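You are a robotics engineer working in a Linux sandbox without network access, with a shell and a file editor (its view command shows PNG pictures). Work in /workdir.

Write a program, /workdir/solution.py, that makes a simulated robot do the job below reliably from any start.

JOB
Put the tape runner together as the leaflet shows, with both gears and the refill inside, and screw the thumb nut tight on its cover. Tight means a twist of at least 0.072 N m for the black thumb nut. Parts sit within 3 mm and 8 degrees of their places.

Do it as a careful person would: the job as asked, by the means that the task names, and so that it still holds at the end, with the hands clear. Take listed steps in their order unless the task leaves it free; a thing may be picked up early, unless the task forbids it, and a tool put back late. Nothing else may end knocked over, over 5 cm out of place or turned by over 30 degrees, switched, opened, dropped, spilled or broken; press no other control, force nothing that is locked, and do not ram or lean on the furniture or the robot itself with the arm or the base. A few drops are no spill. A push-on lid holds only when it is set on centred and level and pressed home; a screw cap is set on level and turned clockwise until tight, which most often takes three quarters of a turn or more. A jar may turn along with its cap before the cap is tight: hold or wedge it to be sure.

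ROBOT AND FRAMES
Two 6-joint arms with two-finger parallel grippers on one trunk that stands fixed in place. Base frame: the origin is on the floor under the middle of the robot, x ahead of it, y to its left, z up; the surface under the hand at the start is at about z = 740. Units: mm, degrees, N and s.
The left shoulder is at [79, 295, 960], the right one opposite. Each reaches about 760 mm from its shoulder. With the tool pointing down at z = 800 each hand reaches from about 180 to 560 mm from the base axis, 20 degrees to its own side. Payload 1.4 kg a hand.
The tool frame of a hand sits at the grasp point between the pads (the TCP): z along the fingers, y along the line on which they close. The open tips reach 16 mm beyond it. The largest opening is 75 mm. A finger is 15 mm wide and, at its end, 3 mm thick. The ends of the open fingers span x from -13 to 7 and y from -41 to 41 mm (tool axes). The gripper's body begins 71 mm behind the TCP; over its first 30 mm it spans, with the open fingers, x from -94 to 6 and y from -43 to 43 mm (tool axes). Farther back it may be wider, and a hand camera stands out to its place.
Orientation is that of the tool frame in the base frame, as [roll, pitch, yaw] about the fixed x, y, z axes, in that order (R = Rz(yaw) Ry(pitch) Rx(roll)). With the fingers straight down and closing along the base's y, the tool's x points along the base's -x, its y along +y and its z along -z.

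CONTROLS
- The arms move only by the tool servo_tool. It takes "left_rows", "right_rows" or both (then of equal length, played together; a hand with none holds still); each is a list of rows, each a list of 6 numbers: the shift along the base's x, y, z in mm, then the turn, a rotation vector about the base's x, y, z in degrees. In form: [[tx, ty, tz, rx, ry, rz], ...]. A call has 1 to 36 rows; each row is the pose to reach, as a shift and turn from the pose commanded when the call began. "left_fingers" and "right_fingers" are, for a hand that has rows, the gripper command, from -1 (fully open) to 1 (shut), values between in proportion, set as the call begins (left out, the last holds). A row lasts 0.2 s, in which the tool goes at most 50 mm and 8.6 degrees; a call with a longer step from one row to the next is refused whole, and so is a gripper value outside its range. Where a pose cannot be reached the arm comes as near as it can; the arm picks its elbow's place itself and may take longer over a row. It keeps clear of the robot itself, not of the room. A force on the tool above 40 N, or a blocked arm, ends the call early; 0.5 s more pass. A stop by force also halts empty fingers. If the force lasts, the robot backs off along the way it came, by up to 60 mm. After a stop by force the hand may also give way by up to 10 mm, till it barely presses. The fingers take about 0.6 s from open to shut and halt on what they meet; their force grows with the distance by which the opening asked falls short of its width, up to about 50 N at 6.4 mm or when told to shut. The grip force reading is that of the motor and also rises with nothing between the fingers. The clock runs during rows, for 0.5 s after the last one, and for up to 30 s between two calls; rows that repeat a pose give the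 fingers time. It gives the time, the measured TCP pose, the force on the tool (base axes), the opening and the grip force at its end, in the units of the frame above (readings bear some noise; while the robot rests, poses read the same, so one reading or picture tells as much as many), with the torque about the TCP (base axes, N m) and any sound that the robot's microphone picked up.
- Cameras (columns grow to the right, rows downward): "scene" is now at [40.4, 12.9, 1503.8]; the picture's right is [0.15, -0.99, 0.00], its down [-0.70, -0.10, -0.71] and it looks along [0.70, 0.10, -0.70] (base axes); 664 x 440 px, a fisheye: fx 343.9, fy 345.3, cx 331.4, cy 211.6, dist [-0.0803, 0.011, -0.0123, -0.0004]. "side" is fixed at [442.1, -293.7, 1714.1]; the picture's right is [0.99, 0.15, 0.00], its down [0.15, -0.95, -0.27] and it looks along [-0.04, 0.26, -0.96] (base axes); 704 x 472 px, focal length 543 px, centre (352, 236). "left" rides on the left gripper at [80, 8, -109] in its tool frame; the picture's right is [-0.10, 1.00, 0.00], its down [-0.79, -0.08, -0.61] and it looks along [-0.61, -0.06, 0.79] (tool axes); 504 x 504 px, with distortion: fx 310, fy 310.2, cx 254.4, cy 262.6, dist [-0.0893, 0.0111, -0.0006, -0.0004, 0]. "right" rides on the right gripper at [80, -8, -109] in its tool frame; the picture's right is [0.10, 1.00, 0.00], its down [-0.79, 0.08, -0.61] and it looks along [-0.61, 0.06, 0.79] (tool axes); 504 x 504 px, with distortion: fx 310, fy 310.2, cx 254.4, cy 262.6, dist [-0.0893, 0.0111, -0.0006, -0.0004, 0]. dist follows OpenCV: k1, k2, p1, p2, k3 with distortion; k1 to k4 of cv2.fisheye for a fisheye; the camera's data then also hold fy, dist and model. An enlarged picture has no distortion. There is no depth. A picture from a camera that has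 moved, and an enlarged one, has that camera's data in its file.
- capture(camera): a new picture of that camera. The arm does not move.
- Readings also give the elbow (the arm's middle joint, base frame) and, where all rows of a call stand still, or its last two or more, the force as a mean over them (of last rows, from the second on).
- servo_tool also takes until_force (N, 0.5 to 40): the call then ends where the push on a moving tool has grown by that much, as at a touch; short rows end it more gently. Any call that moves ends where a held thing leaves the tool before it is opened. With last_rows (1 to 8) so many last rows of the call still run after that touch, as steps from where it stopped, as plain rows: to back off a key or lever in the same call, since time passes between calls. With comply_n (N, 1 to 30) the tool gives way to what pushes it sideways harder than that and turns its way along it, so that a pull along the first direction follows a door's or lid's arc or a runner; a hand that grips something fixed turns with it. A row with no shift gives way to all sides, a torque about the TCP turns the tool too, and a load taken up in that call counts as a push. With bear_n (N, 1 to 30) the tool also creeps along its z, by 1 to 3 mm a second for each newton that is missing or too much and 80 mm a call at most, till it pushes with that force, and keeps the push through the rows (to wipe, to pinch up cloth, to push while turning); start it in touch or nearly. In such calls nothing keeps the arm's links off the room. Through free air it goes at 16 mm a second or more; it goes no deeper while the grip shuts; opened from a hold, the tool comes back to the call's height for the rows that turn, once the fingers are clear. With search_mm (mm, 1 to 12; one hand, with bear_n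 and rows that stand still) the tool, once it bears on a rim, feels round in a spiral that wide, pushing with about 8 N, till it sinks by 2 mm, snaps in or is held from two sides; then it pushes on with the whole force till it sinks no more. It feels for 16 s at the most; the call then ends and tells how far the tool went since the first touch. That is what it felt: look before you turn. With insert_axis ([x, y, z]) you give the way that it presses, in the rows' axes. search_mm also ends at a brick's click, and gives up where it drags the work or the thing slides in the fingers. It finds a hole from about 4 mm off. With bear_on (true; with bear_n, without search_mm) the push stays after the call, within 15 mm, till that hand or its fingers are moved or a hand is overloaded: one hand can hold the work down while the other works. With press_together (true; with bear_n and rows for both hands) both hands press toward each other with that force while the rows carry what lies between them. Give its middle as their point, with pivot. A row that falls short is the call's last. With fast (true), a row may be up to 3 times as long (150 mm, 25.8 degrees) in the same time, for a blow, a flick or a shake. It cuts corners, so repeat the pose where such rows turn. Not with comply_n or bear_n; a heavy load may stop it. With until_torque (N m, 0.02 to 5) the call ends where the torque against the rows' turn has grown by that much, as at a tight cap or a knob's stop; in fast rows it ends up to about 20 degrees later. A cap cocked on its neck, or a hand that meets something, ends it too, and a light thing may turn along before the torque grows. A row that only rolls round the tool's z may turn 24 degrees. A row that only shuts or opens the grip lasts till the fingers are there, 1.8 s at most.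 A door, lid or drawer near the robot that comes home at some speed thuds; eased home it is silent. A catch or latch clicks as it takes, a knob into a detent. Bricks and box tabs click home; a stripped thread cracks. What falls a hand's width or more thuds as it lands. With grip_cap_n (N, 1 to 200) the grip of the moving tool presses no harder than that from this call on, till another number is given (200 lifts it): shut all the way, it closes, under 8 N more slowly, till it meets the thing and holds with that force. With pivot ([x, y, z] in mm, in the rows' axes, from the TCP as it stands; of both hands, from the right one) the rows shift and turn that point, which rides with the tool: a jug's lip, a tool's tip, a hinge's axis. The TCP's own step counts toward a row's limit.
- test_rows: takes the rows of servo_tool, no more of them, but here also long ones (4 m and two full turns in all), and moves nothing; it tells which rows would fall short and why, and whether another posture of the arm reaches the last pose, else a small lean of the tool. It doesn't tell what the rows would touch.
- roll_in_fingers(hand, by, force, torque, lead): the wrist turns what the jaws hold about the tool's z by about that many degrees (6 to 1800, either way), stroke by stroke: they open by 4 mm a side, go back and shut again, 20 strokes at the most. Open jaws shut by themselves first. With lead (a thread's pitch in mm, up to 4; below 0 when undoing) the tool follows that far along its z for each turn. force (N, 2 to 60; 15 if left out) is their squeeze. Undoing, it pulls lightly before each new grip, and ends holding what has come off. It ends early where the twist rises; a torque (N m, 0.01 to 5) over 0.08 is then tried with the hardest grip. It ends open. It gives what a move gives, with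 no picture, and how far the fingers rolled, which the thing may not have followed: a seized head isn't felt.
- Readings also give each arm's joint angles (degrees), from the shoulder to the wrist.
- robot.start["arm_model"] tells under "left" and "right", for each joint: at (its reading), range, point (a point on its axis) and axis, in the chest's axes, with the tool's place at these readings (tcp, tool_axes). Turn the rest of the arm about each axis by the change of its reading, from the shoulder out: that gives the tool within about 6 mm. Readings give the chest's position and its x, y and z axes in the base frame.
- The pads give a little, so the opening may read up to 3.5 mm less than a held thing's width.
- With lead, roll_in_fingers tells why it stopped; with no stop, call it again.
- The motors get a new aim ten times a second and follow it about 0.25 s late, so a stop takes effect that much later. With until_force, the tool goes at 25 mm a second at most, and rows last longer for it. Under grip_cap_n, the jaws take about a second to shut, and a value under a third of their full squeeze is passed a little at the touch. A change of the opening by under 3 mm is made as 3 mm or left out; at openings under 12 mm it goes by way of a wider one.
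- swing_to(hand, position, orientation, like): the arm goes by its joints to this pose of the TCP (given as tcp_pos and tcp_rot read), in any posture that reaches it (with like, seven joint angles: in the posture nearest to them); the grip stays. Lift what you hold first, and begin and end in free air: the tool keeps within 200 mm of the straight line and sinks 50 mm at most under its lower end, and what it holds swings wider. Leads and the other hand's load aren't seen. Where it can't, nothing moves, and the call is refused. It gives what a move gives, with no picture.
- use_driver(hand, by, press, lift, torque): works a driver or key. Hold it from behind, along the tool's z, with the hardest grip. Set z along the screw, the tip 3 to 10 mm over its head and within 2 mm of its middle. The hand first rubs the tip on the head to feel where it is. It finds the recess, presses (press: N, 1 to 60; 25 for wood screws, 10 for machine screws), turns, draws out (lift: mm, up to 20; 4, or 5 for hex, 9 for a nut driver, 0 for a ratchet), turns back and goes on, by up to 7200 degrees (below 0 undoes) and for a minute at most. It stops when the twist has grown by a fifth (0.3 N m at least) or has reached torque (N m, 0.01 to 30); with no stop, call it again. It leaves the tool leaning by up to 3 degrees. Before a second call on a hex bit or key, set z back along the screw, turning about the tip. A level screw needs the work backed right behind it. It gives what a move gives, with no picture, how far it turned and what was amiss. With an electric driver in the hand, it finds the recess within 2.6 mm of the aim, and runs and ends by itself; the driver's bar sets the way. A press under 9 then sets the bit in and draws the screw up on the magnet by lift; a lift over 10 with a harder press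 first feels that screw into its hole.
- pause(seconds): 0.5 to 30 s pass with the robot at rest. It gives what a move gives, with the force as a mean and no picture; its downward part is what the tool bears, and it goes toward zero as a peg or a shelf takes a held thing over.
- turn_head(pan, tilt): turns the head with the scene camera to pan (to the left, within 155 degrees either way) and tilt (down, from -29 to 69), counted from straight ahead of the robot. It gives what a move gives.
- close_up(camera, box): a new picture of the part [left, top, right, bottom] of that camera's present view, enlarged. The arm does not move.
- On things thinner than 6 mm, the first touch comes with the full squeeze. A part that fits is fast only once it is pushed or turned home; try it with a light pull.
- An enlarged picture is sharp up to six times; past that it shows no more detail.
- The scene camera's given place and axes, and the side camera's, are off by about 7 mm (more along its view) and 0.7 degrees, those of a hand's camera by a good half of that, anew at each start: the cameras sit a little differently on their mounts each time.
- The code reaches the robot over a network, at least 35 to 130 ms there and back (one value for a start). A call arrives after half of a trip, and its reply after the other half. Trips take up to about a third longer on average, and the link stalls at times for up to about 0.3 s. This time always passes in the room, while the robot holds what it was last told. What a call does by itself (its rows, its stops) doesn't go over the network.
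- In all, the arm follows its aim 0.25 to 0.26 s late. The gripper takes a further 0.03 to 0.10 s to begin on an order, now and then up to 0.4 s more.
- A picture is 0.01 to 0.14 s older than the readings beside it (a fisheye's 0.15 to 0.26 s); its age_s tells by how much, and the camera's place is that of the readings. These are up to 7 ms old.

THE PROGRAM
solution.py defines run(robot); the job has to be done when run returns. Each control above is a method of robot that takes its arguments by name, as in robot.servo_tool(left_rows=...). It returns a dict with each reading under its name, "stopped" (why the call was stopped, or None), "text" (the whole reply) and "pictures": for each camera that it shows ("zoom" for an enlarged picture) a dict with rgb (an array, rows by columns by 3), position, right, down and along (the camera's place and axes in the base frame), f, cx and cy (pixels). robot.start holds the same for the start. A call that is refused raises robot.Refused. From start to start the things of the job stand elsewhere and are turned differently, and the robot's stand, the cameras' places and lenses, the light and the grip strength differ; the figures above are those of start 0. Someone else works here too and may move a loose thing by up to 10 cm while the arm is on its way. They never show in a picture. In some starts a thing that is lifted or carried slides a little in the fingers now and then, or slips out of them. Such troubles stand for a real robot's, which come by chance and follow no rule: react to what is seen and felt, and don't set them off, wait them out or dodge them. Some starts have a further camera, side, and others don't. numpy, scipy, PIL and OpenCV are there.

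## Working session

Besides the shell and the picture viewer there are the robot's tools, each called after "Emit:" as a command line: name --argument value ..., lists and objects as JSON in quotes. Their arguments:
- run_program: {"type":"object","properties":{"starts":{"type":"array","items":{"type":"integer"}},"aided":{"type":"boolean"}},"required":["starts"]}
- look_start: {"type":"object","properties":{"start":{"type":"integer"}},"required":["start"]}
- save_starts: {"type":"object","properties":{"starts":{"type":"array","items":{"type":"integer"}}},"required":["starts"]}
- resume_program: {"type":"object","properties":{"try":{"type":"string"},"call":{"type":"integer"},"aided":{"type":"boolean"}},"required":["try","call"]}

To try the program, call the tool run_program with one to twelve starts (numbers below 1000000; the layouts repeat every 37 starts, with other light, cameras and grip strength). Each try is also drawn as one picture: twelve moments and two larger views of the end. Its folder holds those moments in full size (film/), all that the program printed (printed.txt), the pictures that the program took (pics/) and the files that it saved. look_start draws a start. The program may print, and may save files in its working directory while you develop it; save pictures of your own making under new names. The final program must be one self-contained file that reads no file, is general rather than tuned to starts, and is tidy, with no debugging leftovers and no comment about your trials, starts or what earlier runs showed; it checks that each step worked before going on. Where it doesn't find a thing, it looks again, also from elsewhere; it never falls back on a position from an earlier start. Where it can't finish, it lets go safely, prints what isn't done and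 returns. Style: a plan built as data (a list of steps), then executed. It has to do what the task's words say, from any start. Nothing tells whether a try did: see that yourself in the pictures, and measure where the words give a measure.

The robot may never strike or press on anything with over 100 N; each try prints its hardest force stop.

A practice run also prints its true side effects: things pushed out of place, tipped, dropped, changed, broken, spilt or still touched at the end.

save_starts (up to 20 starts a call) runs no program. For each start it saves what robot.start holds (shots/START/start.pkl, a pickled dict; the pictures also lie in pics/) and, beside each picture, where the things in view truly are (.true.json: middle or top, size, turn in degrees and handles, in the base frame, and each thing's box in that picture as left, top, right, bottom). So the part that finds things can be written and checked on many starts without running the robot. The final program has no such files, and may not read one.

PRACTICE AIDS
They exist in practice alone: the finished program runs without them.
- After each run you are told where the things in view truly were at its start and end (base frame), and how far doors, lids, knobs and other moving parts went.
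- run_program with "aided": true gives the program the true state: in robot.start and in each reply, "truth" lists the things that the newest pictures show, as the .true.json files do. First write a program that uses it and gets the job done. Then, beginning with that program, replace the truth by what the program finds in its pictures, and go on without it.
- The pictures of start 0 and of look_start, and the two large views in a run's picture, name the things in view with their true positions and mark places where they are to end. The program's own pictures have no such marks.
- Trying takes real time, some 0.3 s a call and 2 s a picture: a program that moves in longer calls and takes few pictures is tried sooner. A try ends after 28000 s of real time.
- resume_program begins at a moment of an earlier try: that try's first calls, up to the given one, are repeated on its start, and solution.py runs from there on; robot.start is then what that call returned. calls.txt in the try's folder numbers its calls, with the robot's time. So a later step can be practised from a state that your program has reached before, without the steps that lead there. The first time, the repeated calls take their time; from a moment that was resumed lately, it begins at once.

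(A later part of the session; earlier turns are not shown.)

```bash
cd /workdir; cat src/p6_bench.py src/p7_planning.py
```

```text
# ---------------------------------------------------------------------------- the bench

CARRY = 36        # height over the board at which parts are carried, clear of the stud
MAP_CELLS = np.stack(np.meshgrid(np.arange(150, 820), np.arange(-520, 540), BOARD_TOP + 6, indexing="ij"), -1)[:, :, 0]
HEAD_ANGLES = ((0, 58), (20, 48), (-20, 48), (0, 67))


class Bench:
    """Where the shell and the parts are, and how they are found."""

    def __init__(self, link, arms):
        self.link, self.arms = link, arms
        self.board = self.shell = None  # the shell as it first lay in its cradle, and as it was last seen
        self.places = dict.fromkeys((RED_GEAR, BLUE_GEAR, REFILL, COVER, NUT))
        self.fitted = []
        self.nut_height = np.inf        # over the cover

    def use(self, arm):
        for other in self.arms:
            if other is not arm:
                other.park()
        return arm

    def seat_of(self, part):
        return self.shell @ pose(at=part.seat)

    def is_over_cradle(self):
        gap = difference(self.shell, self.board)
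        return np.hypot(*gap[:2]) < 8 and abs(gap[5]) < 7

    def is_cradled(self):
        return self.is_over_cradle() and tilt_of(self.shell) < 2 and apply(self.shell, NOSE.seat)[2] < BOARD_TOP + COVER_TOP + 2.5

    def things(self, but=None):
        """The shell and all parts whose places are known."""
        things = [(part, self.seat_of(part)) for part in [SHELL] + self.fitted] + list(self.places.items())
        return [(part, place) for part, place in things if part is not but and place is not None]

    def beyond_board(self, points):
        """How far points lie outside the board, along and across it."""
        return np.abs(apply(invert(self.board), points)[..., :2] - BOARD_MIDDLE) - BOARD_HALF

    def room_round(self, part, place):
        """How far a part at this place is from the nearest other thing, seen from above."""
        points = apply(place, part.points())
        return min(other.distance(apply(invert(at), points) * [1, 1, 0] + [0, 0, 1]).min()
                   for other, at in self.things(part))

    def crowding(self, frame, width, ignoring):
        """Cost of how near the hand comes to things at this pose; infinite if it meets one."""
        points = apply(frame, hand_points(width))
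        if (points[:, 2] < BOARD_TOP + 1 - BOARD_THICKNESS * (self.beyond_board(points).max(1) > 2)).any():
            return np.inf
        low = points[points[:, 2] < BOARD_TOP + CARRY]
        for part, place in self.things(ignoring):
            near = low[np.linalg.norm(low - place[:3, 3], axis=1) < 110]
            if len(near) and part.distance(apply(invert(place), near)).min() < 2 * (part in self.places):
                return np.inf
        local = apply(invert(self.board), points)
        return max(0, (local[:, 1] - .45 * (local[:, 2] + BOARD_THICKNESS)).max() - LEAFLET_FOOT + 15) / 6

    def where_to_seek(self, part):
        """The cells of the map in which a part may lie."""
        x, y = MAP_CELLS[..., 0], MAP_CELLS[..., 1]
        if part is SHELL:
            return (x > 185) & (x < 680) & (abs(y) < 330)
        local = apply(invert(self.board), MAP_CELLS)
        cells = (x > 185) & (self.beyond_board(MAP_CELLS).max(-1) < 170) & (local[..., 1] < LEAFLET_FOOT + 20)
        if part is NUT and COVER not in self.fitted:
            cells &= SHELL.distance(local * [1, 1, 0] + [0, 0, 1]) > 3
        return cells

    def identify(self, part, top_view, in_view, close_up):
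        """Of the patches in a top view that could be the part, the one whose close-up fits it best."""
        fits = []
        for cell in blobs(top_view, part, in_view & self.where_to_seek(part), 3):
            guess = pose(at=(*MAP_CELLS[cell][:2], BOARD_TOP))
            reach = part.span() - part.radius + 20
            picture = close_up(apply(guess, [[-reach, 0, 0], [reach, 0, 0], [0, -reach, 0], [0, reach, 0]]))
            tilt = .3 if part is SHELL else 8
            fits.append(search(part, picture, [guess], .8 * part.radius, trust((50, 50, .3), (tilt, tilt, 50)),
                               (0,) if part.round else range(0, 360, 8)))
            if fits[-1][1] > .72:
                break
        place, quality = best_of(fits)
        return place if quality > .25 else None

    def survey(self, head):
        """Take the arms out of the head camera's view and find the shell and the loose parts with it."""
        for arm in self.arms:
            arm.park()
        self.link.call("turn_head", pan=head[0], tilt=head[1])
        lens = self.link.call("capture", camera="scene")["pictures"]["scene"]

        def close_up(points):
            data = self.link.close_up("scene", box_round(lens, camera_pose(lens), points))
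            return Picture(data, camera_pose(data))

        halves = [close_up(half[::60, ::48].reshape(-1, 3)).map(half) for half in np.array_split(MAP_CELLS, 2, axis=1)]
        top_view, in_view = (np.hstack(pair) for pair in zip(*halves))
        if self.board is None:
            place = self.identify(SHELL, top_view, in_view, close_up)
            if place is None:
                return
            self.board = self.shell = levelled(place, BOARD_TOP)
        for part in self.places:
            self.places[part] = self.identify(part, top_view, in_view, close_up)

    def scan(self, part):
        """Seek a part with the hand cameras, from above each stretch of the board."""
        for along, across in itertools.product((0, -170, 170), (-60, 60)):
            target = apply(self.board, (*(BOARD_MIDDLE + [along, across]), 0))
            arm = self.use(max(self.arms, key=lambda arm: arm.side * target[1]))
            if arm.go_to_see(target, clearance=130):
                self.places[part] = self.identify(part, *arm.picture(target[None], 400).map(MAP_CELLS), arm.picture)
                if self.places[part] is not None:
                    return

    def seek(self, part):
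        """Find a part whose place is not known, looking from ever other places."""
        for head in HEAD_ANGLES:
            if self.shell is None or part is not SHELL and self.places[part] is None:
                self.survey(head)
        if self.shell is not None and part is not SHELL and self.places[part] is None:
            self.scan(part)
        if self.shell is None or part is not SHELL and self.places[part] is None:
            raise Trouble(f"the {part.name} is not in sight")

    def resting_poses(self, part, place):
        """Ways in which a part seen about here may lie: flat, on the shell, or tipped over the board's edge."""
        level = levelled(place, BOARD_TOP)
        points = apply(level, part.points())
        beyond = self.beyond_board(points)
        guesses = [level] if beyond.max(1).min() < 12 else []
        if beyond.max(1).min() > -12:
            guesses.append(raised(level, -BOARD_THICKNESS))
        middle = pose(at=part.middle())
        if SHELL.distance(apply(invert(self.shell), points)).min() < 5:
            tilts = [(0, 0, 0)] + [(*tilt, 0) for tilt in arc(0, 24 if part.round else 10, 6)[:, :2]]
            guesses += [moved(level @ middle, (0, 0, height), tilt) @ invert(middle)
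                        for height in (7, 15, 23) for tilt in tilts]
        outward = np.sign(apply(invert(self.board), level[:3, 3])[:2] - BOARD_MIDDLE)
        for axis in (0, 1):
            if beyond[:, axis].min() < 12 and beyond[:, axis].max() > -12:
                hinge = np.cross([0, 0, 1], self.board[:3, axis] * outward[axis])
                guesses += [moved(level @ middle, (0, 0, -2), hinge * tilt) @ invert(middle)
                            for tilt in ((22, 42) if part.round else (10, 20))]
        return guesses

    def note(self, part, place):
        self.places[part] = place if tilt_of(place) > 2.5 else levelled(place)
        return self.places[part]

    def inspect(self, arm, part):
        """Measure a loose part with a hand camera, from a second side if need be."""
        rough = self.places[part]
        for spin in (0, 45, -45):
            if self.use(arm).go_to_see(apply(rough, part.middle()), spin=spin):
                picture = arm.picture(apply(rough, part.points()), 18)
                place, quality = search(part, picture, [rough] + self.resting_poses(part, rough), 20,
                                        trust((30, 30, 5), (6, 6, 20)), (0,) if part.round else (-10, -5, 0, 5, 10))
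                if quality > .5:
                    return self.note(part, place)
                if quality < .2:
                    break
        self.places[part] = None
        raise Trouble(f"the {part.name} is not where it was seen")

    def sight_shell(self, arm, doubt=3, also=()):
        """Measure where the shell has got to, past the parts on it or by its cover; the nut may have taken it along."""
        mark = COVER if COVER in self.fitted else SHELL
        prior = levelled(self.shell, BOARD_TOP) @ pose(at=mark.seat)
        picture = arm.picture(apply(prior, mark.points()), 6)
        covering = [(part, self.seat_of(part)) for part in self.fitted + list(also) if mark is SHELL or part is NUT]
        if arm.load:
            covering.append((arm.load[0], arm.tool() @ arm.load[1]))
        for part, place in covering:
            picture.hide([apply(place, points) for points in part.shell_points()], 2)
        stiffness = trust((doubt, doubt, .5), (.3, .3, doubt / 2))
        place, quality = fit_near(mark, picture, prior, stiffness)
        if quality < .7:
            place, quality = better((place, quality), search(mark, picture, [prior], 6, stiffness, (-3, 0, 3)))
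        if quality < .6 and NUT in also:
            guesses = [self.seat_of(COVER), self.board @ pose(at=COVER.seat)] + [raised(prior, z) for z in (0, 5, 14)]
            astray = search(COVER, arm.picture(prior[None, :3, 3], 90), guesses, 14, trust((8, 8, 4), (5, 5, 20)),
                            range(0, 360, 8))
            place, quality = better((place, quality), astray)
        if quality > .45:
            self.shell = place @ invert(pose(at=mark.seat))
        return quality > .45

    def sight_nut(self, arm):
        """How high over the cover the nut stands on the stud; infinite if it is not seen there."""
        has_cover = self.sight_shell(arm, 2, [NUT])
        foot = self.shell @ pose(at=(0, 0, COVER_TOP))
        picture = arm.picture(apply(self.seat_of(NUT), NUT.points()), 12)
        guesses = [foot @ pose(at=(0, 0, height)) for height in (0, 2.5, 5, 7.5, 10, 13)]
        place, quality = best_of(refine(NUT_ON_COVER, picture, guess, guess, trust((.4, .4, 3), (.5, .5, 5)))
                                 for guess in guesses)
        self.nut_height = place[2, 3] - foot[2, 3] if has_cover and quality > .22 else np.inf
        return self.nut_height

    def sight_load(self, arm):
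        """Measure how the held part sits in the fingers, which keep it square to their line."""
        part, hold = arm.load
        expected, line = arm.tool() @ hold, arm.tool()[:3, 1]
        axes = np.column_stack([np.cross(line, expected[:3, 2]), line, expected[:3, 2]])
        picture = arm.picture(apply(expected, part.points()), 8)
        fit = fit_near(part, picture, expected, trust((2, .8, 1.2), (.5, 2.5, 5), axes))
        if fit[1] < .65:
            pinch = pose(at=apply(arm.tool(), [1, 0, 12]))
            guesses = [moved(pinch, turn=line * swing) @ invert(pinch) @ expected for swing in (0, 10, -10, 22, -22)]
            slid = search(part, picture, guesses, 8, trust((5, 1.5, 4), (.8, 8, 20), axes),
                          (0,) if part.round else range(-35, 36, 5))
            fit = better(fit, slid)
        if fit[1] < .3:
            raise Trouble(f"the {part.name} cannot be made out in the fingers")
        arm.load = part, invert(arm.tool()) @ fit[0]

    def is_seated(self, arm, part, spin):
        """Look whether the part is in its seat; if it is not, note where it lies."""
        self.use(arm).open()
        if not arm.go_to_see(apply(self.seat_of(part), part.middle()), spin=spin, lean=20 * (part is NUT),
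                             clearance=CARRY + 6):
            raise Trouble(f"the {arm.name} arm gets no view of the shell")
        released, self.places[part] = self.places.get(part), None
        if part is NUT:
            return self.sight_nut(arm) < ON_STUD
        self.sight_shell(arm, also=[part])
        seat = self.seat_of(part)
        picture = arm.picture(apply(seat, part.points()), 12)
        picture.hide([apply(self.shell, [(*point[:2], z) for point in arc(0, 3, 8)
                                         for z in (part.seat[2] + part.height, SHELL.height)])], .5)
        guesses = [seat, raised(seat, 4)] + [released] * (released is not None)
        home, astray = fit_near(part, picture, seat, trust((2, 2, 1), (1, 1, 3))), \
            search(part, picture, guesses, 5, trust((2, 2, 3), 4))
        place, quality = home if home[1] > astray[1] - .05 else astray
        if quality < .35:
            return False
        self.note(part, place)
        gap = difference(place, seat)
        return np.hypot(*gap[:2]) < 4.5 and abs(gap[2]) < 2 and tilt_of(invert(seat) @ place) < 3 \
            and (part.round or abs(gap[5]) < 7)


# ----------------------------------------------------------------------------- planning

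DEAD_END = 40  # cost of a spot from which no one hold takes the part to the shell
LEANS = (-40, -28, -14, 0, 10, 20, 30, 40, 48)


@dataclass
class Hold:
    """A way to hold or touch a part, with the tool's pose in the part's frame."""
    tool: np.ndarray
    lean: float
    skew: float = 0
    opening: float = 0


def holds(part):
    """All the holds that are considered.  Leaning the hand about the fingers' line adds reach."""
    for yaw, skew, lean in itertools.product(range(0, 360, 15 if part.round else 180), part.grip_skews, LEANS):
        rotation = rot_z(yaw + skew) @ rot_y(-lean) @ DOWN
        tip = np.array([1 + max(lean, 0) / 12, 0, 16])
        lowest = min(rotation[2] @ ([x, 0, 16] - tip) for x in (-4.5, 7))
        yield Hold(pose(rotation, [0, 0, part.grip_floor - lowest] - rotation @ tip), lean, skew,
                   min(OPEN, part.grip_width + 14 + abs(skew) / 3))


def hooks(part, place):
    """Ways to set a corner of the shut finger tips into the bore of a part at this place."""
    bore = apply(place, [0, 0, part.height])
    for heading, lean, spin in itertools.product(range(-75, 76, 15), (18, 26, 34, 42), (40, -40, 65, -65)):
        rotation = rot_z(heading) @ rot_y(-lean) @ rot_z(spin) @ DOWN
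        corner = min(np.vstack(finger_hulls(0)), key=lambda point: place[:3, 2] @ rotation @ point)
        yield Hold(invert(place) @ pose(rotation, bore - rotation @ corner), lean)


class Planner:
    """Chooses arm and hold, and a place on the board to change the hold where one will not do."""

    def __init__(self, bench):
        self.bench = bench

    def reach_cost(self, arm, part, frame, opening):
        cost = arm.strain(frame)
        if np.isfinite(cost):
            high = raised(frame, max(0, BOARD_TOP + CARRY + 26 - frame[2, 3]))
            cost += arm.strain(high) / 2 + self.bench.crowding(frame, opening, part)
        return cost

    def pick_cost(self, arm, part, place, hold):
        cost = self.reach_cost(arm, part, place @ hold.tool, hold.opening)
        return cost + (hold.lean / (30 if hold.lean > -20 else 20)) ** 2 + (hold.skew / 16) ** 2

    def picks(self, part, place):
        """All ways to take the part from this place, the cheapest first: (cost, arm, hold)."""
        return sorted(((self.pick_cost(arm, part, place, hold), arm, hold)
                       for arm, hold in itertools.product(self.bench.arms, holds(part))), key=lambda pick: pick[0])

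    def seating(self, arm, part, tool):
        """For a part held like this: the cost of seating it, its pose on the shell, and the room to turn it."""
        seats, costs = [pose(rot_z(-yaw), part.seat) for yaw in range(0, 360 if part.round else 1, 10)], []
        for seat in seats:
            frame = self.bench.shell @ seat @ tool
            turned = abs((bearing(-frame[:, 0]) - arm.azimuth(frame[:3, 3]) + 180) % 360 - 180)
            costs.append(self.reach_cost(arm, part, frame, part.grip_width + 8) + turned / 200)
        cost, first, span = min((max((2 * costs)[first:first + span // 10 + 1]) + (part.spans[0] - span) / 40, first, span)
                                for first in range(len(seats)) for span in part.spans)
        return cost + (tilt_of(tool @ pose(DOWN)) / 17) ** 2, seats[first], span

    def seating_holds(self, part):
        """The holds, with their arm and cost, in which the part can go onto the shell."""
        options, known = [], {}
        for arm, hold in itertools.product(self.bench.arms, holds(part)):
            if abs(hold.skew) <= 10 and -20 < hold.lean <= 40:
                key = (arm, hold.lean) if part.round else id(hold)
                if not part.round or key not in known:
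                    known[key] = self.seating(arm, part, hold.tool)[0] + abs(hold.skew) / 8
                if np.isfinite(known[key]):
                    options.append((known[key], arm, hold))
        return options

    def best_seating(self, part):
        """For a part on the shell: the best arm and hold, the part's pose to begin with, and the room to turn."""
        options = self.seating_holds(part)
        if not options:
            raise Trouble(f"no hand gets at the {part.name}")
        _, arm, hold = min(options, key=lambda option: option[0])
        return arm, hold, *self.seating(arm, part, hold.tool)[1:]

    def spots(self, part, seating_holds):
        """Free places on the board, with the cost of taking the part from there to the shell."""
        bench, found = self.bench, []
        cheapest = sorted(seating_holds, key=lambda option: option[0])[:48]
        for x, y, yaw in itertools.product(range(-200, 201, 50), range(-90, 91, 45),
                                           (0,) if part.round else range(0, 360, 30)):
            place = bench.board @ pose(rot_z(yaw), (*(BOARD_MIDDLE + [x, y]), 0))
            if bench.beyond_board(apply(place, part.points())).max() < -8 and bench.room_round(part, place) > 24:
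                cost = DEAD_END
                for seating_cost, arm, hold in cheapest:
                    if seating_cost < cost:
                        cost = min(cost, seating_cost + self.pick_cost(arm, part, place, hold))
                found.append((cost, place))
        return sorted(found, key=lambda spot: spot[0])

    def staging(self, arm, part, tool, opening, spots):
        """Cost and pose of the best spot at which a part held like this can be laid down."""
        best = np.inf, None
        for cost, spot in spots:
            for yaw in range(0, 360, 30) if part.round else (0,):
                if cost < best[0]:
                    place = spot @ pose(rot_z(yaw))
                    total = cost + self.reach_cost(arm, part, place @ tool, opening)
                    best = min(best, (total, place), key=lambda option: option[0])
        return best

    def plans(self, part):
        """Ways to take the part, the best first: (arm, hold, whether it goes straight onto the shell)."""
        place, seating_holds = self.bench.places[part], self.seating_holds(part)
        plans = [(cost + self.pick_cost(arm, part, place, hold), arm, hold, True) for cost, arm, hold in seating_holds]
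        if min((plan[0] for plan in plans), default=np.inf) > 5:
            spots = self.spots(part, seating_holds)
            for cost, arm, hold in self.picks(part, place)[:12]:
                cost += 3 + self.staging(arm, part, hold.tool, hold.opening, spots)[0]
                plans.append((cost, arm, hold, False))
        return [plan[1:] for plan in sorted(plans, key=lambda plan: plan[0]) if np.isfinite(plan[0])]

    def drag_end(self, part, shift):
        """Where the part lies once it is drawn by this shift; None if something is in its way."""
        bench, place = self.bench, self.bench.places[part]
        path = [moved(levelled(place, BOARD_TOP), share * shift) for share in (.4, .7, 1)]
        points = np.array([apply(frame, part.points()) for frame in path])
        if min(bench.room_round(part, frame) for frame in path) < min(8, bench.room_round(part, place)) \
                or apply(invert(bench.board), points)[..., 1].max() > LEAFLET_FOOT:
            return None
        if bench.beyond_board(points).max(-1).min() > 0:
            return raised(path[-1], -BOARD_THICKNESS)
        is_up = apply(place, part.points() * [1, 1, 0])[:, 2].max() > BOARD_TOP - 3
        return path[-1] if is_up and bench.beyond_board(apply(path[-1], [[0, 0, 0], part.middle()])).max() < -15 else None

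    def drags(self, part):
        """Ways to draw the part by its bore to where it can be taken, the best first: (arm, hold, shift)."""
        place, ends, drags = self.bench.places[part], [], []
        for heading, length in itertools.product(range(0, 360, 30), (15, 35, 60, 90)):
            shift = rot_z(heading) @ [length, 0, 0]
            end = self.drag_end(part, shift)
            if end is not None:
                nose_first = max(0, shift @ place[:3, 0] / length)
                ends.append((min(self.picks(part, end)[2][0], 12) + length / 30 + 30 * nose_first ** 2, shift))
        for cost, shift in sorted(ends, key=lambda end: end[0])[:3]:
            for arm, hook in itertools.product(self.bench.arms, hooks(part, place)):
                effort = sum(self.pick_cost(arm, part, frame, hook) for frame in (place, moved(place, shift)))
                drags.append((cost + effort, arm, hook, shift))
        return [drag[1:] for drag in sorted(drags, key=lambda drag: drag[0]) if np.isfinite(drag[0])]
```

```bash
cd /workdir; cat src/p8_job.py
```

```text
# ----------------------------------------------------------------------------- screwing

TIGHT = .15  # N m beyond the wrist's own friction: twice what the nut needs, and less than the grip passes on
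PRESS = 18   # how far the command lies below the gripped nut, to keep the runner down between the cradle's pegs


def grip_nut(arm, grip):
    if np.linalg.norm(arm.settle(grip, 1.2, 1.5, 8)[:3]) > 4.5 or not 16 < arm.shut(NUT.grip_force) < 25:
        raise Trouble("the fingers missed the thumb nut")


class Screwing:
    """Turns a hand about the stud, in strokes that begin at one pose."""

    def __init__(self, bench, arm, aim, span):
        self.bench, self.arm, self.aim = bench, arm, aim
        self.span, self.turned, self.lead = span - 10, 0, 0

    def press(self, lead):
        self.arm.servo([self.arm.reach(raised(self.arm.tool(), self.lead - lead))] * REST)
        self.lead = lead

    def turn(self, angle, rest=0, leeway=12):
        """Turn clockwise, drawing the hand half way back to where it should be."""
        arm, stud = self.arm, pose(at=self.bench.shell[:3, 3])
        if self.lead:
            self.aim = raised(self.aim, arm.tool()[2, 3] - self.aim[2, 3])
        frames = [stud @ pose(rot_z(-part)) @ invert(stud) @ self.aim
                  for part in np.linspace(0, angle, int(abs(angle) / 7.2) + 2)]
        path = [arm.reach(frame) for frame in frames]
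        stopped = arm.servo(path[1:] + path[-1:] * rest, (arm.joints() + path[0]) / 2)["stopped"]
        self.aim, self.turned = frames[-1], self.turned + angle
        if stopped or np.linalg.norm(difference(self.aim, arm.tool())[:3]) > leeway:
            raise Trouble(f"the hand was hindered in turning the nut: {stopped or 'it left its path'}")

    def twist(self, readings=1):
        """The torque against a clockwise turn, as a mean."""
        values = [self.arm.reading("moment")[2]]
        while len(values) < readings:
            self.arm.link.call("pause", seconds=.5)
            values.append(self.arm.reading("moment")[2])
        return np.mean(values)

    def stroke(self):
        """Go through one stroke, yielding the twist after each step of it."""
        steps = int(np.ceil(self.span / 30))
        for _ in range(steps):
            if self.turned + self.span / steps > self.span + 1:
                break
            self.turn(self.span / steps)
            yield self.twist()

    def rewind(self):
        """Let go of the nut and turn back, a little above it."""
        path = [self.arm.reach(raised(self.arm.tool(), rise)) for rise in [self.lead / 2] * 3 + [self.lead + 5] * 2]
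        self.arm.servo(path, fingers=NUT.grip_width + 30)
        self.aim, self.lead = raised(self.aim, 5), 0
        self.turn(-self.turned, REST, 20)

    def runs_tight(self, grip, friction):
        """Grip the nut at this pose and turn it through a stroke; true once the twist has risen to stay."""
        grip_nut(self.arm, grip)
        along_pads = np.cross(grip[:3, 1], [0, 0, 1])
        self.aim = moved(grip, along_pads * (along_pads @ difference(self.arm.tool(), grip)[:3]))
        self.press(PRESS)
        for twist in self.stroke():
            if self.arm.reading("width") < 16:
                raise Trouble("the fingers slid off the thumb nut")
            if twist - friction > .7 * TIGHT:
                self.turn(7)
                if self.twist(4) - friction > TIGHT:
                    return True
        return False


# ------------------------------------------------------------------------------ the job

class Job:
    def __init__(self, robot):
        self.link = Link(robot)
        self.arms = [Arm(self.link, name) for name in ("left", "right")]
        self.bench = Bench(self.link, self.arms)
        self.planner = Planner(self.bench)
        self.offered = {}  # for each part that has been lowered onto the shell, the arm that did it
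        self.spins = itertools.cycle((0, 40, -40))

    def prepare(self, shell):
        self.bench.board = self.bench.shell = None
        self.bench.seek(shell)
        for arm in self.arms:
            calibrate(self.bench.use(arm), self.bench.shell)

    def locate(self, part):
        bench = self.bench
        bench.seek(part)
        plans = self.planner.plans(part)
        nearest = max(self.arms, key=lambda arm: arm.side * bench.places[part][1, 3])
        bench.inspect(plans[0][0] if plans else nearest, part)

    def approach(self, part, ways):
        """Bring a hand over the part and look at it again; returns the first of these ways that allows it, or None."""
        bench, place = self.bench, self.bench.places[part]
        for arm, hold, purpose in ways[:10]:
            above = moved(place @ hold.tool, place[:3, 2] * (20 + (part.height - part.grip_floor) * (hold.opening > 0)))
            high = raised(above, max(0, BOARD_TOP + CARRY + 16 - above[2, 3]))
            if arm.solve(above) is not None and arm.solve(high) is not None \
                    and bench.use(arm).can_take(high, above, place @ hold.tool):
                break
        else:
            return None
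        arm.travel(high)
        arm.open(hold.opening)
        arm.slide(above)
        picture = arm.picture(apply(place, part.points()), 8)
        place, quality = search(part, picture, [place], 8, trust((5, 5, 1.5), (1.5, 1.5, 5)))
        if quality < .4:
            bench.places[part] = None
            raise Trouble(f"the {part.name} has been moved")
        bench.note(part, place)
        return arm, hold, purpose

    def drag(self, part):
        """Hook the shut fingers into the bore of a part that no hand can take, and draw it to a better place."""
        way = self.approach(part, self.planner.drags(part))
        if way is None:
            raise Trouble(f"no hand gets at the {part.name} where it lies")
        arm, hook, shift = way
        place, strokes = self.bench.places[part], int(np.linalg.norm(shift) / 13) + 1
        corner = apply(invert(hook.tool), [0, 0, part.height])
        self.lower(arm, raised(place @ hook.tool, -3), 3)
        arm.nudge(np.r_[0, 0, -7, 0, 0, 0])
        for _ in range(strokes):
            arm.slide(moved(arm.tool(), shift / strokes), 3)
            drawn = moved(place, apply(arm.tool(), corner) - apply(place, [0, 0, part.height]))
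            guesses = [drawn, levelled(drawn, BOARD_TOP), place]
            place, quality = search(part, arm.picture(apply(drawn, part.points()), 14), guesses, 6,
                                    trust(5, (8, 8, 10)), range(-16, 17, 4))
            if quality < .4 or tilt_of(place) > 35 or np.hypot(*apply(invert(place) @ arm.tool(), corner)[:2]) > 9:
                break
        self.bench.places[part] = place if quality > .4 else None
        arm.servo([arm.reach(raised(arm.tool(), rise)) for rise in (7, 14, 21, 28)])
        arm.rise(CARRY)
        arm.open()

    def pick(self, part, arm, hold, direct):
        """Take the part up; true if the hold suits the shell."""
        bench, place = self.bench, self.bench.places[part]
        goal = place @ hold.tool
        arm.slide(moved(goal, place[:3, 2] * (part.height - part.grip_floor + 4)))
        arm.settle(moved(goal, place[:3, 2] * (part.height - part.grip_floor + 4)), 1.2, 3, 3)
        arm.slide(raised(goal, 1), 5)
        if np.linalg.norm(arm.settle(goal, 1, 1)[:3]) > 3.5:
            raise Trouble(f"the fingers did not get round the {part.name}")
        if not -5 < arm.shut(part.grip_force) - part.grip_width < 3 + abs(hold.skew) / 3:
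            raise Trouble(f"the fingers missed the {part.name}")
        in_hand = invert(arm.tool()) @ place
        in_hand[1, 3] = 0
        arm.load = part, in_hand
        arm.rise(CARRY)
        bench.sight_load(arm)
        return direct and np.isfinite(self.planner.seating(arm, part, invert(arm.load[1]))[0])

    def let_go(self, arm):
        part = arm.load[0]
        self.bench.places[part] = arm.tool() @ arm.load[1]
        arm.open(arm.reading("width") + 10)
        arm.slide(raised(arm.tool(), part.height + 6))
        arm.rise(CARRY)

    def lay_down(self, arm):
        """Lay the held part on the board, flat if that can be done, else as it hangs."""
        part, now = arm.load[0], arm.tool() @ arm.load[1]
        spots = self.planner.spots(part, self.planner.seating_holds(part))
        opening = arm.reading("width") + 10
        lowest = np.vstack([apply(now, part.points()), apply(arm.tool(), hand_points(opening))])[:, 2].min()
        for foot in (now, levelled(now, lowest - 2)):
            tool = invert(foot) @ arm.tool()
            place = self.planner.staging(arm, part, tool, opening, spots)[1]
            if place is not None:
                arm.travel(raised(place @ tool, CARRY + 3))
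                arm.slide(raised(place @ tool, 3))
                arm.settle(place @ tool, 3, 1, 4)
                return self.let_go(arm)
        raise Trouble(f"there is no room to lay the {part.name} down")

    def fetch(self, part):
        """Get the part into a hand, in a hold in which it can go onto the shell."""
        for _ in range(6):
            for arm in self.arms:
                if arm.load:
                    self.lay_down(arm)
            self.locate(part)
            way = self.approach(part, self.planner.plans(part))
            if way is None:
                self.drag(part)
            elif self.pick(part, *way):
                return way[0]
        raise Trouble(f"no hold on the {part.name} suits the shell")

    def line_up(self, arm):
        """Bring the held part just over its seat; returns the tool's goal and the room to turn there."""
        bench, part = self.bench, arm.load[0]
        cost, seat, span = self.planner.seating(arm, part, invert(arm.load[1]))
        if np.isinf(cost):
            raise Trouble(f"the hold on the {part.name} does not suit the shell")
        over = raised(bench.shell @ seat @ invert(arm.load[1]), CARRY + 3 - part.seat[2])
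        aside = min((moved(over, over[:3, 1] * [side, side, 0]) for side in (75, -75)),
                    key=lambda frame: arm.strain(frame) + bench.crowding(frame, OPEN, part))
        arm.travel(aside if np.isfinite(arm.strain(aside)) else over)
        bench.sight_shell(arm)
        arm.travel(over)
        arm.slide(raised(bench.shell @ seat @ invert(arm.load[1]), part.guide + 7))
        bench.sight_load(arm)
        bench.sight_shell(arm, 1)
        return bench.shell @ seat @ invert(arm.load[1]), span

    def lower(self, arm, goal, guide):
        """Lower the held part to the goal, feeling round wherever it catches; true if it got there."""
        arm.settle(raised(goal, guide + 4), .6, 2.5, 8, sink=5)
        lead, felt, offset = 0, 0, np.zeros(6)
        for _ in range(70):
            gap, before = difference(goal, arm.tool()), arm.tool()[2, 3]
            step, is_free = np.zeros(6), -gap[2] > guide + 1.5
            if lead < 9 + 8 * is_free:
                step = .5 * gap * (1 if -gap[2] > guide - 2 else .3)
                step[2] = -min(3, 11 + 8 * is_free - lead)
            elif -gap[2] < 1.5 or -gap[2] < 3 and felt >= 4:
                break
            elif felt == 30:
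                return False
            else:
                felt += 1
                swing = min(1, .5 + felt / 16) * np.r_[4 * np.array(cos_sin(felt * 160)), 0, 0, 0, 2 * np.sin(felt * 2)]
                step, offset = swing - offset + gap * [.25, .25, 0, .25, .25, .25], swing
            arm.nudge(step, 1 if step[2] else 3)
            sunk = before - arm.tool()[2, 3]
            lead = max(0, lead - sunk - step[2])
            if is_free and sunk > 1:
                lead = min(lead, 3)
        arm.nudge(np.r_[0, 0, .6 * lead, 0, 0, 0] - offset)
        return -gap[2] < 3

    def thread_takes(self, arm, goal, span):
        """Give the held nut a first turn and see whether it is on the thread; in doubt, whether it lifts the runner."""
        bench, screwing = self.bench, Screwing(self.bench, arm, goal, min(span, 130))
        screwing.press(PRESS - 4)
        list(screwing.stroke())
        screwing.press(3)
        if bench.sight_nut(arm) < ON_THREAD:
            return True
        low = arm.tool()
        arm.slide(raised(low, 20), 5)
        if bench.sight_shell(arm, 2, [NUT]) and bench.shell[2, 3] < BOARD_TOP + 4:
            return False
        self.lower(arm, low, 5)
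        return True

    def insert(self, part):
        bench = self.bench
        arm = self.offered.get(part)
        if not arm or any(arm.load for arm in self.arms) or not bench.is_seated(arm, part, next(self.spins)):
            arm = self.offered[part] = self.fetch(part)
            for _ in range(3):
                goal, span = self.line_up(arm)
                is_down = self.lower(arm, goal, part.guide)
                if self.thread_takes(arm, goal, span) if part is NUT else is_down:
                    break
                arm.rise(CARRY)
            else:
                raise Trouble(f"the {part.name} would not go on")
            self.let_go(arm)
            if not bench.is_seated(arm, part, 0):
                raise Trouble(f"the {part.name} is not in its place")
        bench.fitted.append(part)
        del bench.places[part]

    def nut_hold(self):
        """Where on the shell the nut is taken: low, so that the fingers have all of its height."""
        return pose(at=(0, 0, COVER_TOP + max(self.bench.nut_height - 2, -.5)))

    def cradle(self):
        """Carry the runner by its nut back between the pegs, or as far round as the hand gets."""
        bench, options = self.bench, []
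        askew = bearing((invert(bench.board) @ bench.shell)[:, 0])
        for arm, hold, rest in itertools.product(self.arms, holds(NUT), (0, .5, .75)):
            grip, goal = (shell @ self.nut_hold() @ hold.tool for shell in (bench.shell, bench.board @ pose(rot_z(rest * askew))))
            cost = sum(arm.strain(raised(frame, rise)) for frame in (grip, goal) for rise in (0, 20))
            options.append((cost + (hold.lean / 17) ** 2 + 40 * rest, arm, grip, goal))
        _, arm, grip, goal = min(options, key=lambda option: option[0])
        bench.use(arm).rise(CARRY + 4)
        arm.travel(raised(grip, 18))
        arm.open(NUT.grip_width + 30)
        grip_nut(arm, grip)
        arm.slide(raised(grip, 15))
        arm.slide(raised(goal, 12))
        self.lower(arm, goal, 5)
        arm.open(NUT.grip_width + 30)
        arm.rise(CARRY + 4)
        bench.shell = goal @ invert(grip) @ bench.shell
        bench.is_seated(arm, NUT, 0)

    def press_nose(self):
        """Rub the cover's nose down with the shut fingers, where it has ridden up on a peg or on the shell's lip."""
        bench = self.bench
        bench.shell = levelled(bench.shell, BOARD_TOP)
        arm, hold, seat, _ = self.planner.best_seating(NOSE)
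        goal = bench.shell @ seat @ hold.tool
        bench.use(arm).rise(CARRY + 4)
        arm.travel(raised(goal, 22))
        arm.open(0)
        self.lower(arm, raised(goal, -2), 8)
        arm.rise(CARRY + 4)
        bench.is_seated(arm, NUT, 0)

    def run_down(self):
        """Turn the nut stroke by stroke; true once it is tight, false if it or the runner is out of place."""
        bench = self.bench
        arm, hold, seat, span = self.planner.best_seating(NUT)
        screwing = Screwing(bench, arm, raised(bench.shell @ seat @ hold.tool, 16), span)
        bench.use(arm).travel(screwing.aim)
        friction = np.median(list(screwing.stroke()))
        is_tight = False
        for _ in range(4500 // span):
            screwing.rewind()
            height = bench.sight_nut(arm)
            if is_tight and height < 1.8:
                return True
            if height > ON_STUD or not bench.is_cradled():
                return False
            is_tight = screwing.runs_tight(bench.shell @ self.nut_hold() @ pose(seat[:3, :3]) @ hold.tool, friction)
        raise Trouble("the thumb nut does not get tight on the cover")

    def tighten(self, nut):
        bench = self.bench
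        remedies = itertools.cycle((self.press_nose, self.cradle))
        for _ in range(10):
            if bench.nut_height > ON_STUD and nut in bench.fitted:
                bench.fitted.remove(nut)
            if nut not in bench.fitted:
                self.insert(nut)
            if not bench.is_over_cradle():
                self.cradle()
            elif not bench.is_cradled():
                next(remedies)()
            elif self.run_down():
                return
        raise Trouble("the runner does not stay in its cradle, or the nut on its stud")

    def clear(self, _):
        for arm in self.arms:
            if arm.load:
                self.lay_down(arm)
            arm.park()

    def recover(self):
        """After trouble: give up a part that has left the fingers or may be on the thread; get the hands up."""
        for arm in self.arms:
            if arm.load:
                part, gap = arm.load[0], difference(arm.tool() @ arm.load[1], self.bench.seat_of(NUT))
                if arm.has_lost() or part is NUT and np.hypot(*gap[:2]) < 6 and gap[2] < 7:
                    self.bench.places[part] = arm.load = None
            if not arm.parked:
                if not arm.load:
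                    arm.open(arm.reading("width") + 10)
                arm.rise(CARRY + 4)
                if not arm.load:
                    arm.open()
```

```bash
cd /workdir; cat src/p3_vision.py src/p9_run.py
```

```text
# ------------------------------------------------------------------------------- vision

def camera_pose(data):
    return pose(np.column_stack([data["right"], data["down"], data["along"]]), data["position"])


def raw_pixels(lens, camera, points):
    """Where points show in a camera's plain, distorted picture."""
    seen = apply(invert(camera), points)
    plane = seen[:, :2] / np.maximum(seen[:, 2:], 1)
    radius = np.linalg.norm(plane, axis=1, keepdims=True) + 1e-9
    k = lens.get("dist", (0, 0, 0, 0))
    if lens.get("model") == "fisheye":
        angle = np.arctan(radius)
        plane *= angle / radius * (1 + sum(k[i] * angle ** (2 * i + 2) for i in range(4)))
    else:
        plane *= 1 + k[0] * radius ** 2 + k[1] * radius ** 4
    return plane * [lens["f"], lens.get("fy", lens["f"])] + [lens["cx"], lens["cy"]]


def box_round(lens, camera, points):
    """A square box inside the plain picture that holds the points."""
    pixels, size = raw_pixels(lens, camera, points), np.array(lens["rgb"].shape[1::-1])
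    side = int(np.clip(np.ptp(pixels, axis=0).max(), size[0] / 6, size.min()))
    corner = np.clip((pixels.min(0) + pixels.max(0) - side) / 2, 0, size - side).astype(int)
    return [int(value) for value in (*corner, *(corner + side))]


def logarithm(colours):
    """Colours on a scale where differences between channels do not depend on the light."""
    return 100 * np.log(colours + 12)


class Picture:
    """An enlarged picture, with its camera's pose and a mask of what is hidden."""

    def __init__(self, data, camera):
        self.camera, self.f, self.centre = camera, data["f"], np.array([data["cx"], data["cy"]])
        self.plain = cv2.GaussianBlur(data["rgb"].astype(np.float32), (0, 0), .8)
        self.size = np.array(self.plain.shape[1::-1])
        self.hidden = np.zeros(self.plain.shape[:2], np.uint8)

    def project(self, points):
        seen = apply(invert(self.camera), points)
        return seen[..., :2] / np.maximum(seen[..., 2:], 1) * self.f + self.centre

    def sample(self, grid):
        return cv2.remap(self.plain, grid.astype(np.float32), None, cv2.INTER_LINEAR, borderMode=cv2.BORDER_REPLICATE)

    def map(self, cells):
        """The logarithms of the colours at these points, and which of them are in view."""
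        pixels = self.project(cells)
        at = np.clip(pixels, 0, self.size - 1).astype(int)
        return logarithm(self.sample(pixels)), (np.abs(pixels - at).max(-1) < 1) & (self.hidden[at[..., 1], at[..., 0]] == 0)

    def hide(self, hulls, margin=1.2):
        """Leave out of all fits what lies behind these convex point sets."""
        for points in hulls:
            outline = cv2.convexHull(np.clip(self.project(points), -2e4, 2e4).astype(np.int32))
            depth = apply(invert(self.camera), points)[:, 2].max()
            cv2.fillConvexPoly(self.hidden, outline, 1)
            cv2.polylines(self.hidden, [outline], True, 1, max(1, int(2 * margin * self.f / depth)))
        return self


class Outline:
    """The visible edge samples of a part at some pose, as they lie in a picture."""

    def __init__(self, part, picture, place, faint=True):
        rows, mixes = part.edges(apply(invert(place), picture.camera[:3, 3]))
        pixels = picture.project(apply(place, rows[:, :3]))
        keep = ((pixels > 4) & (pixels < picture.size - 5)).all(1) & (faint | (mixes != MIX_INDEX["any"]))
        keep[keep] = picture.hidden[pixels[keep, 1].astype(int), pixels[keep, 0].astype(int)] == 0
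        rows, self.mixes, self.pixels = rows[keep], mixes[keep], pixels[keep]
        self.picture, self.points, self.share = picture, rows[:, :3], keep.mean()
        outward, along = (100 * (picture.project(apply(place, self.points + .01 * rows[:, k:k + 3])) - self.pixels)
                          for k in (3, 6))
        scale = np.linalg.norm(along, axis=1, keepdims=True)
        self.tangents = along / scale
        self.normals = self.tangents[:, ::-1] * [1, -1]
        self.normals *= np.sign((outward * self.normals).sum(1, keepdims=True))
        self.teeth = rows[:, 11:] * scale

    def match(self, reach, by_hue=False):
        """For each sample, how far along its normal the picture's edge lies, and how clear it is."""
        step = max(1, reach / 14)
        count = int(np.ceil(reach / step)) + 2
        offsets = np.arange(-count, count + 1) * step
        spread = self.tangents * np.where(self.teeth > 0, self.teeth, 2)
        grid = (self.pixels[:, None, None] + self.normals[:, None, None] * offsets[:, None, None]
                + spread[:, None, None] * np.linspace(-1, 1, 9)[:, None]).reshape(len(spread), -1, 2)
        colours = self.picture.sample(grid)
        if by_hue:
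            colours = np.where(IS_HUE[self.mixes, None, None], logarithm(colours), colours)
        values = np.einsum("ijk,ik->ij", colours, MIX_WEIGHTS[self.mixes]).reshape(len(spread), -1, 9)
        values = np.where(self.teeth > 0, values.max(2), values.mean(2))
        drop = values[:, :-2] - values[:, 2:]
        drop = np.where(self.mixes[:, None] == MIX_INDEX["any"], np.abs(drop), drop)
        before, here, after, offsets = drop[:, :-2], drop[:, 1:-1], drop[:, 2:], offsets[2:-2]
        peaks = np.where((here >= before) & (here >= after), here, 0)
        best = np.arange(len(spread)), np.argmax(peaks * np.exp(-.5 * (offsets / (.8 * reach)) ** 2), 1)
        bend = np.minimum(before[best] - 2 * here[best] + after[best], -1e-6)
        fine = np.clip(.5 * (before[best] - after[best]) / bend, -.6, .6)
        return offsets[best[1]] + fine * step, np.clip((peaks[best] - 3) / 12, 0, 1)


def align(part, picture, place, reach, turns=(0,)):
    """Shift the part across the view, and turn it, to where its colours agree best."""
    soft = cv2.GaussianBlur(picture.plain, (0, 0), 2)
    mixed = np.where(IS_HUE, logarithm(soft) @ MIX_WEIGHTS.T, soft @ MIX_WEIGHTS.T)
    depth = apply(invert(picture.camera), place[:3, 3])[2]
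    steps = np.arange(-int(reach * picture.f / depth / 4), int(reach * picture.f / depth / 4) + 1) * 4
    shifts = np.stack(np.meshgrid(steps, steps), -1).reshape(-1, 1, 2)
    best_score, best = -np.inf, place
    for turn in turns:
        turned = place @ pose(rot_z(turn))
        outline = Outline(part, picture, turned, faint=False)
        if len(outline.pixels) < 20:
            continue
        some = slice(None, None, max(1, len(outline.pixels) // 80))
        sides = []
        for side in (-4, 4):
            at = np.clip((outline.pixels + side * outline.normals)[some].astype(int) + shifts, 0, picture.size - 1)
            sides.append(mixed[at[..., 1], at[..., 0], outline.mixes[some]])
        scores = np.clip(sides[0] - sides[1], -25, 40).mean(1)
        if scores.max() > best_score:
            shift = picture.camera[:3, :2] @ shifts[scores.argmax(), 0] * depth / picture.f
            best_score, best = scores.max(), moved(turned, shift)
    return best


def trust(shift, turn, axes=np.eye(3)):
    """Weights of a prior pose that is unsure by this much along and about the given axes."""
    return block_diag(*(axes / np.square(spread) @ axes.T for spread in (shift, turn)))


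def refine(part, picture, place, prior, stiffness, reaches=(20, 14, 10, 6, 6, 4, 3, 3)):
    """Fit the part's pose to the picture's edges; returns it with the share of edges that were met."""
    for reach in reaches:
        outline = Outline(part, picture, place, faint=reach < 5)
        if len(outline.pixels) < 20:
            return prior, 0
        offsets, clarity = outline.match(reach, by_hue=reach >= 5)
        found = outline.pixels + outline.normals * offsets[:, None]
        worth = np.where(outline.mixes == MIX_INDEX["any"], .25, 1)
        for narrowing in (1, .7, .5, .4, .35):
            points = apply(place, outline.points)
            seen = apply(invert(picture.camera), points)
            slope = np.c_[outline.normals, -(outline.normals * seen[:, :2]).sum(1) / seen[:, 2]]
            slope = (slope * picture.f / seen[:, 2:]) @ picture.camera[:3, :3].T
            jacobian = np.c_[slope, np.radians(np.cross(points - place[:3, 3], slope))]
            misses = ((found - picture.project(points)) * outline.normals).sum(1)
            weights = worth * clarity / (1 + (misses / (reach * narrowing + .3)) ** 2) ** 2 / (reach + 1) ** 2
            step = np.linalg.solve(jacobian.T @ (jacobian * weights[:, None]) + stiffness,
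                                   jacobian.T @ (weights * misses) + stiffness @ difference(prior, place))
            place = moved(place, step[:3], step[3:])
    return place, float(np.average(clarity * (np.abs(misses) < 1.5), weights=worth))


def best_of(fits):
    return max(fits, key=lambda fit: fit[1], default=(None, 0))


def better(likely, unlikely):
    return unlikely if unlikely[1] > likely[1] + .18 else likely


def fit_near(part, picture, prior, stiffness):
    """The best fit of a part that is expected within a few millimetres of the prior."""
    fits = [refine(part, picture, prior, prior, stiffness, (14, 10, 6, 6, 4, 3, 3))]
    for shift in [(0, 0)] + list(arc(0, 1.6, 6)[:, :2]):
        if best_of(fits)[1] < .88:
            fits.append(refine(part, picture, moved(prior, (*shift, 0)), prior, stiffness, (6, 5, 4, 3, 3)))
    return best_of(fits)


def search(part, picture, guesses, reach, stiffness, turns=(0,)):
    """The best fit that grows from any of the guessed poses."""
    fits = []
    for guess in guesses:
        start = align(part, picture, guess, reach, turns)
        fits.append(refine(part, picture, start, pose(start[:3, :3], guess[:3, 3]), stiffness))
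    return best_of(fits)


def standing_out(logs, colour):
    """A map that is high where the picture has a part's colour."""
    r, g, b = np.moveaxis(logs, -1, 0)
    return {"red": r - np.maximum(g, b), "blue": b - np.maximum(r, g), "teal": np.minimum(g, b) - r,
            "yellow": 2 * np.minimum(r, g) - r - b, "black": -np.maximum(np.maximum(r, g), b)}[colour]


def blobs(top_view, part, allowed, count):
    """Cells of a top view, 1 mm each, where a patch of the part's colour and size lies."""
    reach = int(part.radius * 1.3 + 10)
    radii = np.hypot(*np.mgrid[-reach:reach + 1, -reach:reach + 1])
    inner, outer = radii < .85 * part.radius, (radii > 1.3 * part.radius + 2) & (radii <= reach)
    kernel = (inner / inner.sum() - outer / outer.sum()).astype(np.float32)
    colour = standing_out(top_view, part.colour)
    score = np.where(allowed, cv2.filter2D(np.maximum(colour, np.median(colour)), -1, kernel), 0)
    cells, least = [], max(8, .4 * score.max())
    while len(cells) < count and score.max() > least:
        row, column = np.unravel_index(score.argmax(), score.shape)
        cells.append((row, column))
        cv2.circle(score, (int(column), int(row)), int(2.2 * part.radius), 0, -1)
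    return cells


def finger_tip(picture, expected):
    """The pixel at the top of the dark finger whose flank passes the expected points."""
    grey = picture.plain.mean(2)
    on_finger = np.clip(picture.project(expected), 0, picture.size - 1).astype(int)
    shade = grey[on_finger[:, 1], on_finger[:, 0]]
    dark, backdrop = shade.min(), np.median(grey[:len(grey) // 6])
    if backdrop < 1.5 * dark:
        return None
    _, labels = cv2.connectedComponents((grey < dark + .45 * (backdrop - dark)).astype(np.uint8))
    column, row = on_finger[shade.argmin()]
    rows, columns = np.nonzero(labels == labels[row, column])
    top = rows <= rows.min() + .2 * picture.f / 140
    return np.array([columns[top].mean(), rows.min() - .5]) if rows.min() > 2 else None


PLAN = [
    ("find the shell and calibrate the arms", Job.prepare, SHELL),
    ("put the red gear on the tall stud", Job.insert, RED_GEAR),
    ("put the blue gear on the short post", Job.insert, BLUE_GEAR),
    ("put the refill over both hubs", Job.insert, REFILL),
    ("put the cover on", Job.insert, COVER),
    ("start the thumb nut on the stud", Job.insert, NUT),
    ("screw the thumb nut tight", Job.tighten, NUT),
]
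STAND_DOWN = ("let go and take the hands clear", Job.clear, None)
ATTEMPTS = 6


def carry_out(job, title, action, part):
    """Try a step until its own checks pass; false if they never do."""
    for _ in range(ATTEMPTS):
        try:
            action(job, part)
            return True
        except Trouble as trouble:
            print(f"Trying to {title}: {trouble}.")
        try:
            job.recover()
        except Trouble as trouble:
            print(f"Getting the hands up: {trouble}.")
    return False


def run(robot):
    job = Job(robot)
    undone = list(itertools.dropwhile(lambda step: carry_out(job, *step), PLAN))
    if not carry_out(job, *STAND_DOWN):
        undone.append(STAND_DOWN)
    if undone:
        print("Not done: " + "; ".join(title for title, _, _ in undone) + ".")
    else:
        print("The tape runner is together and its thumb nut is tight.")
```

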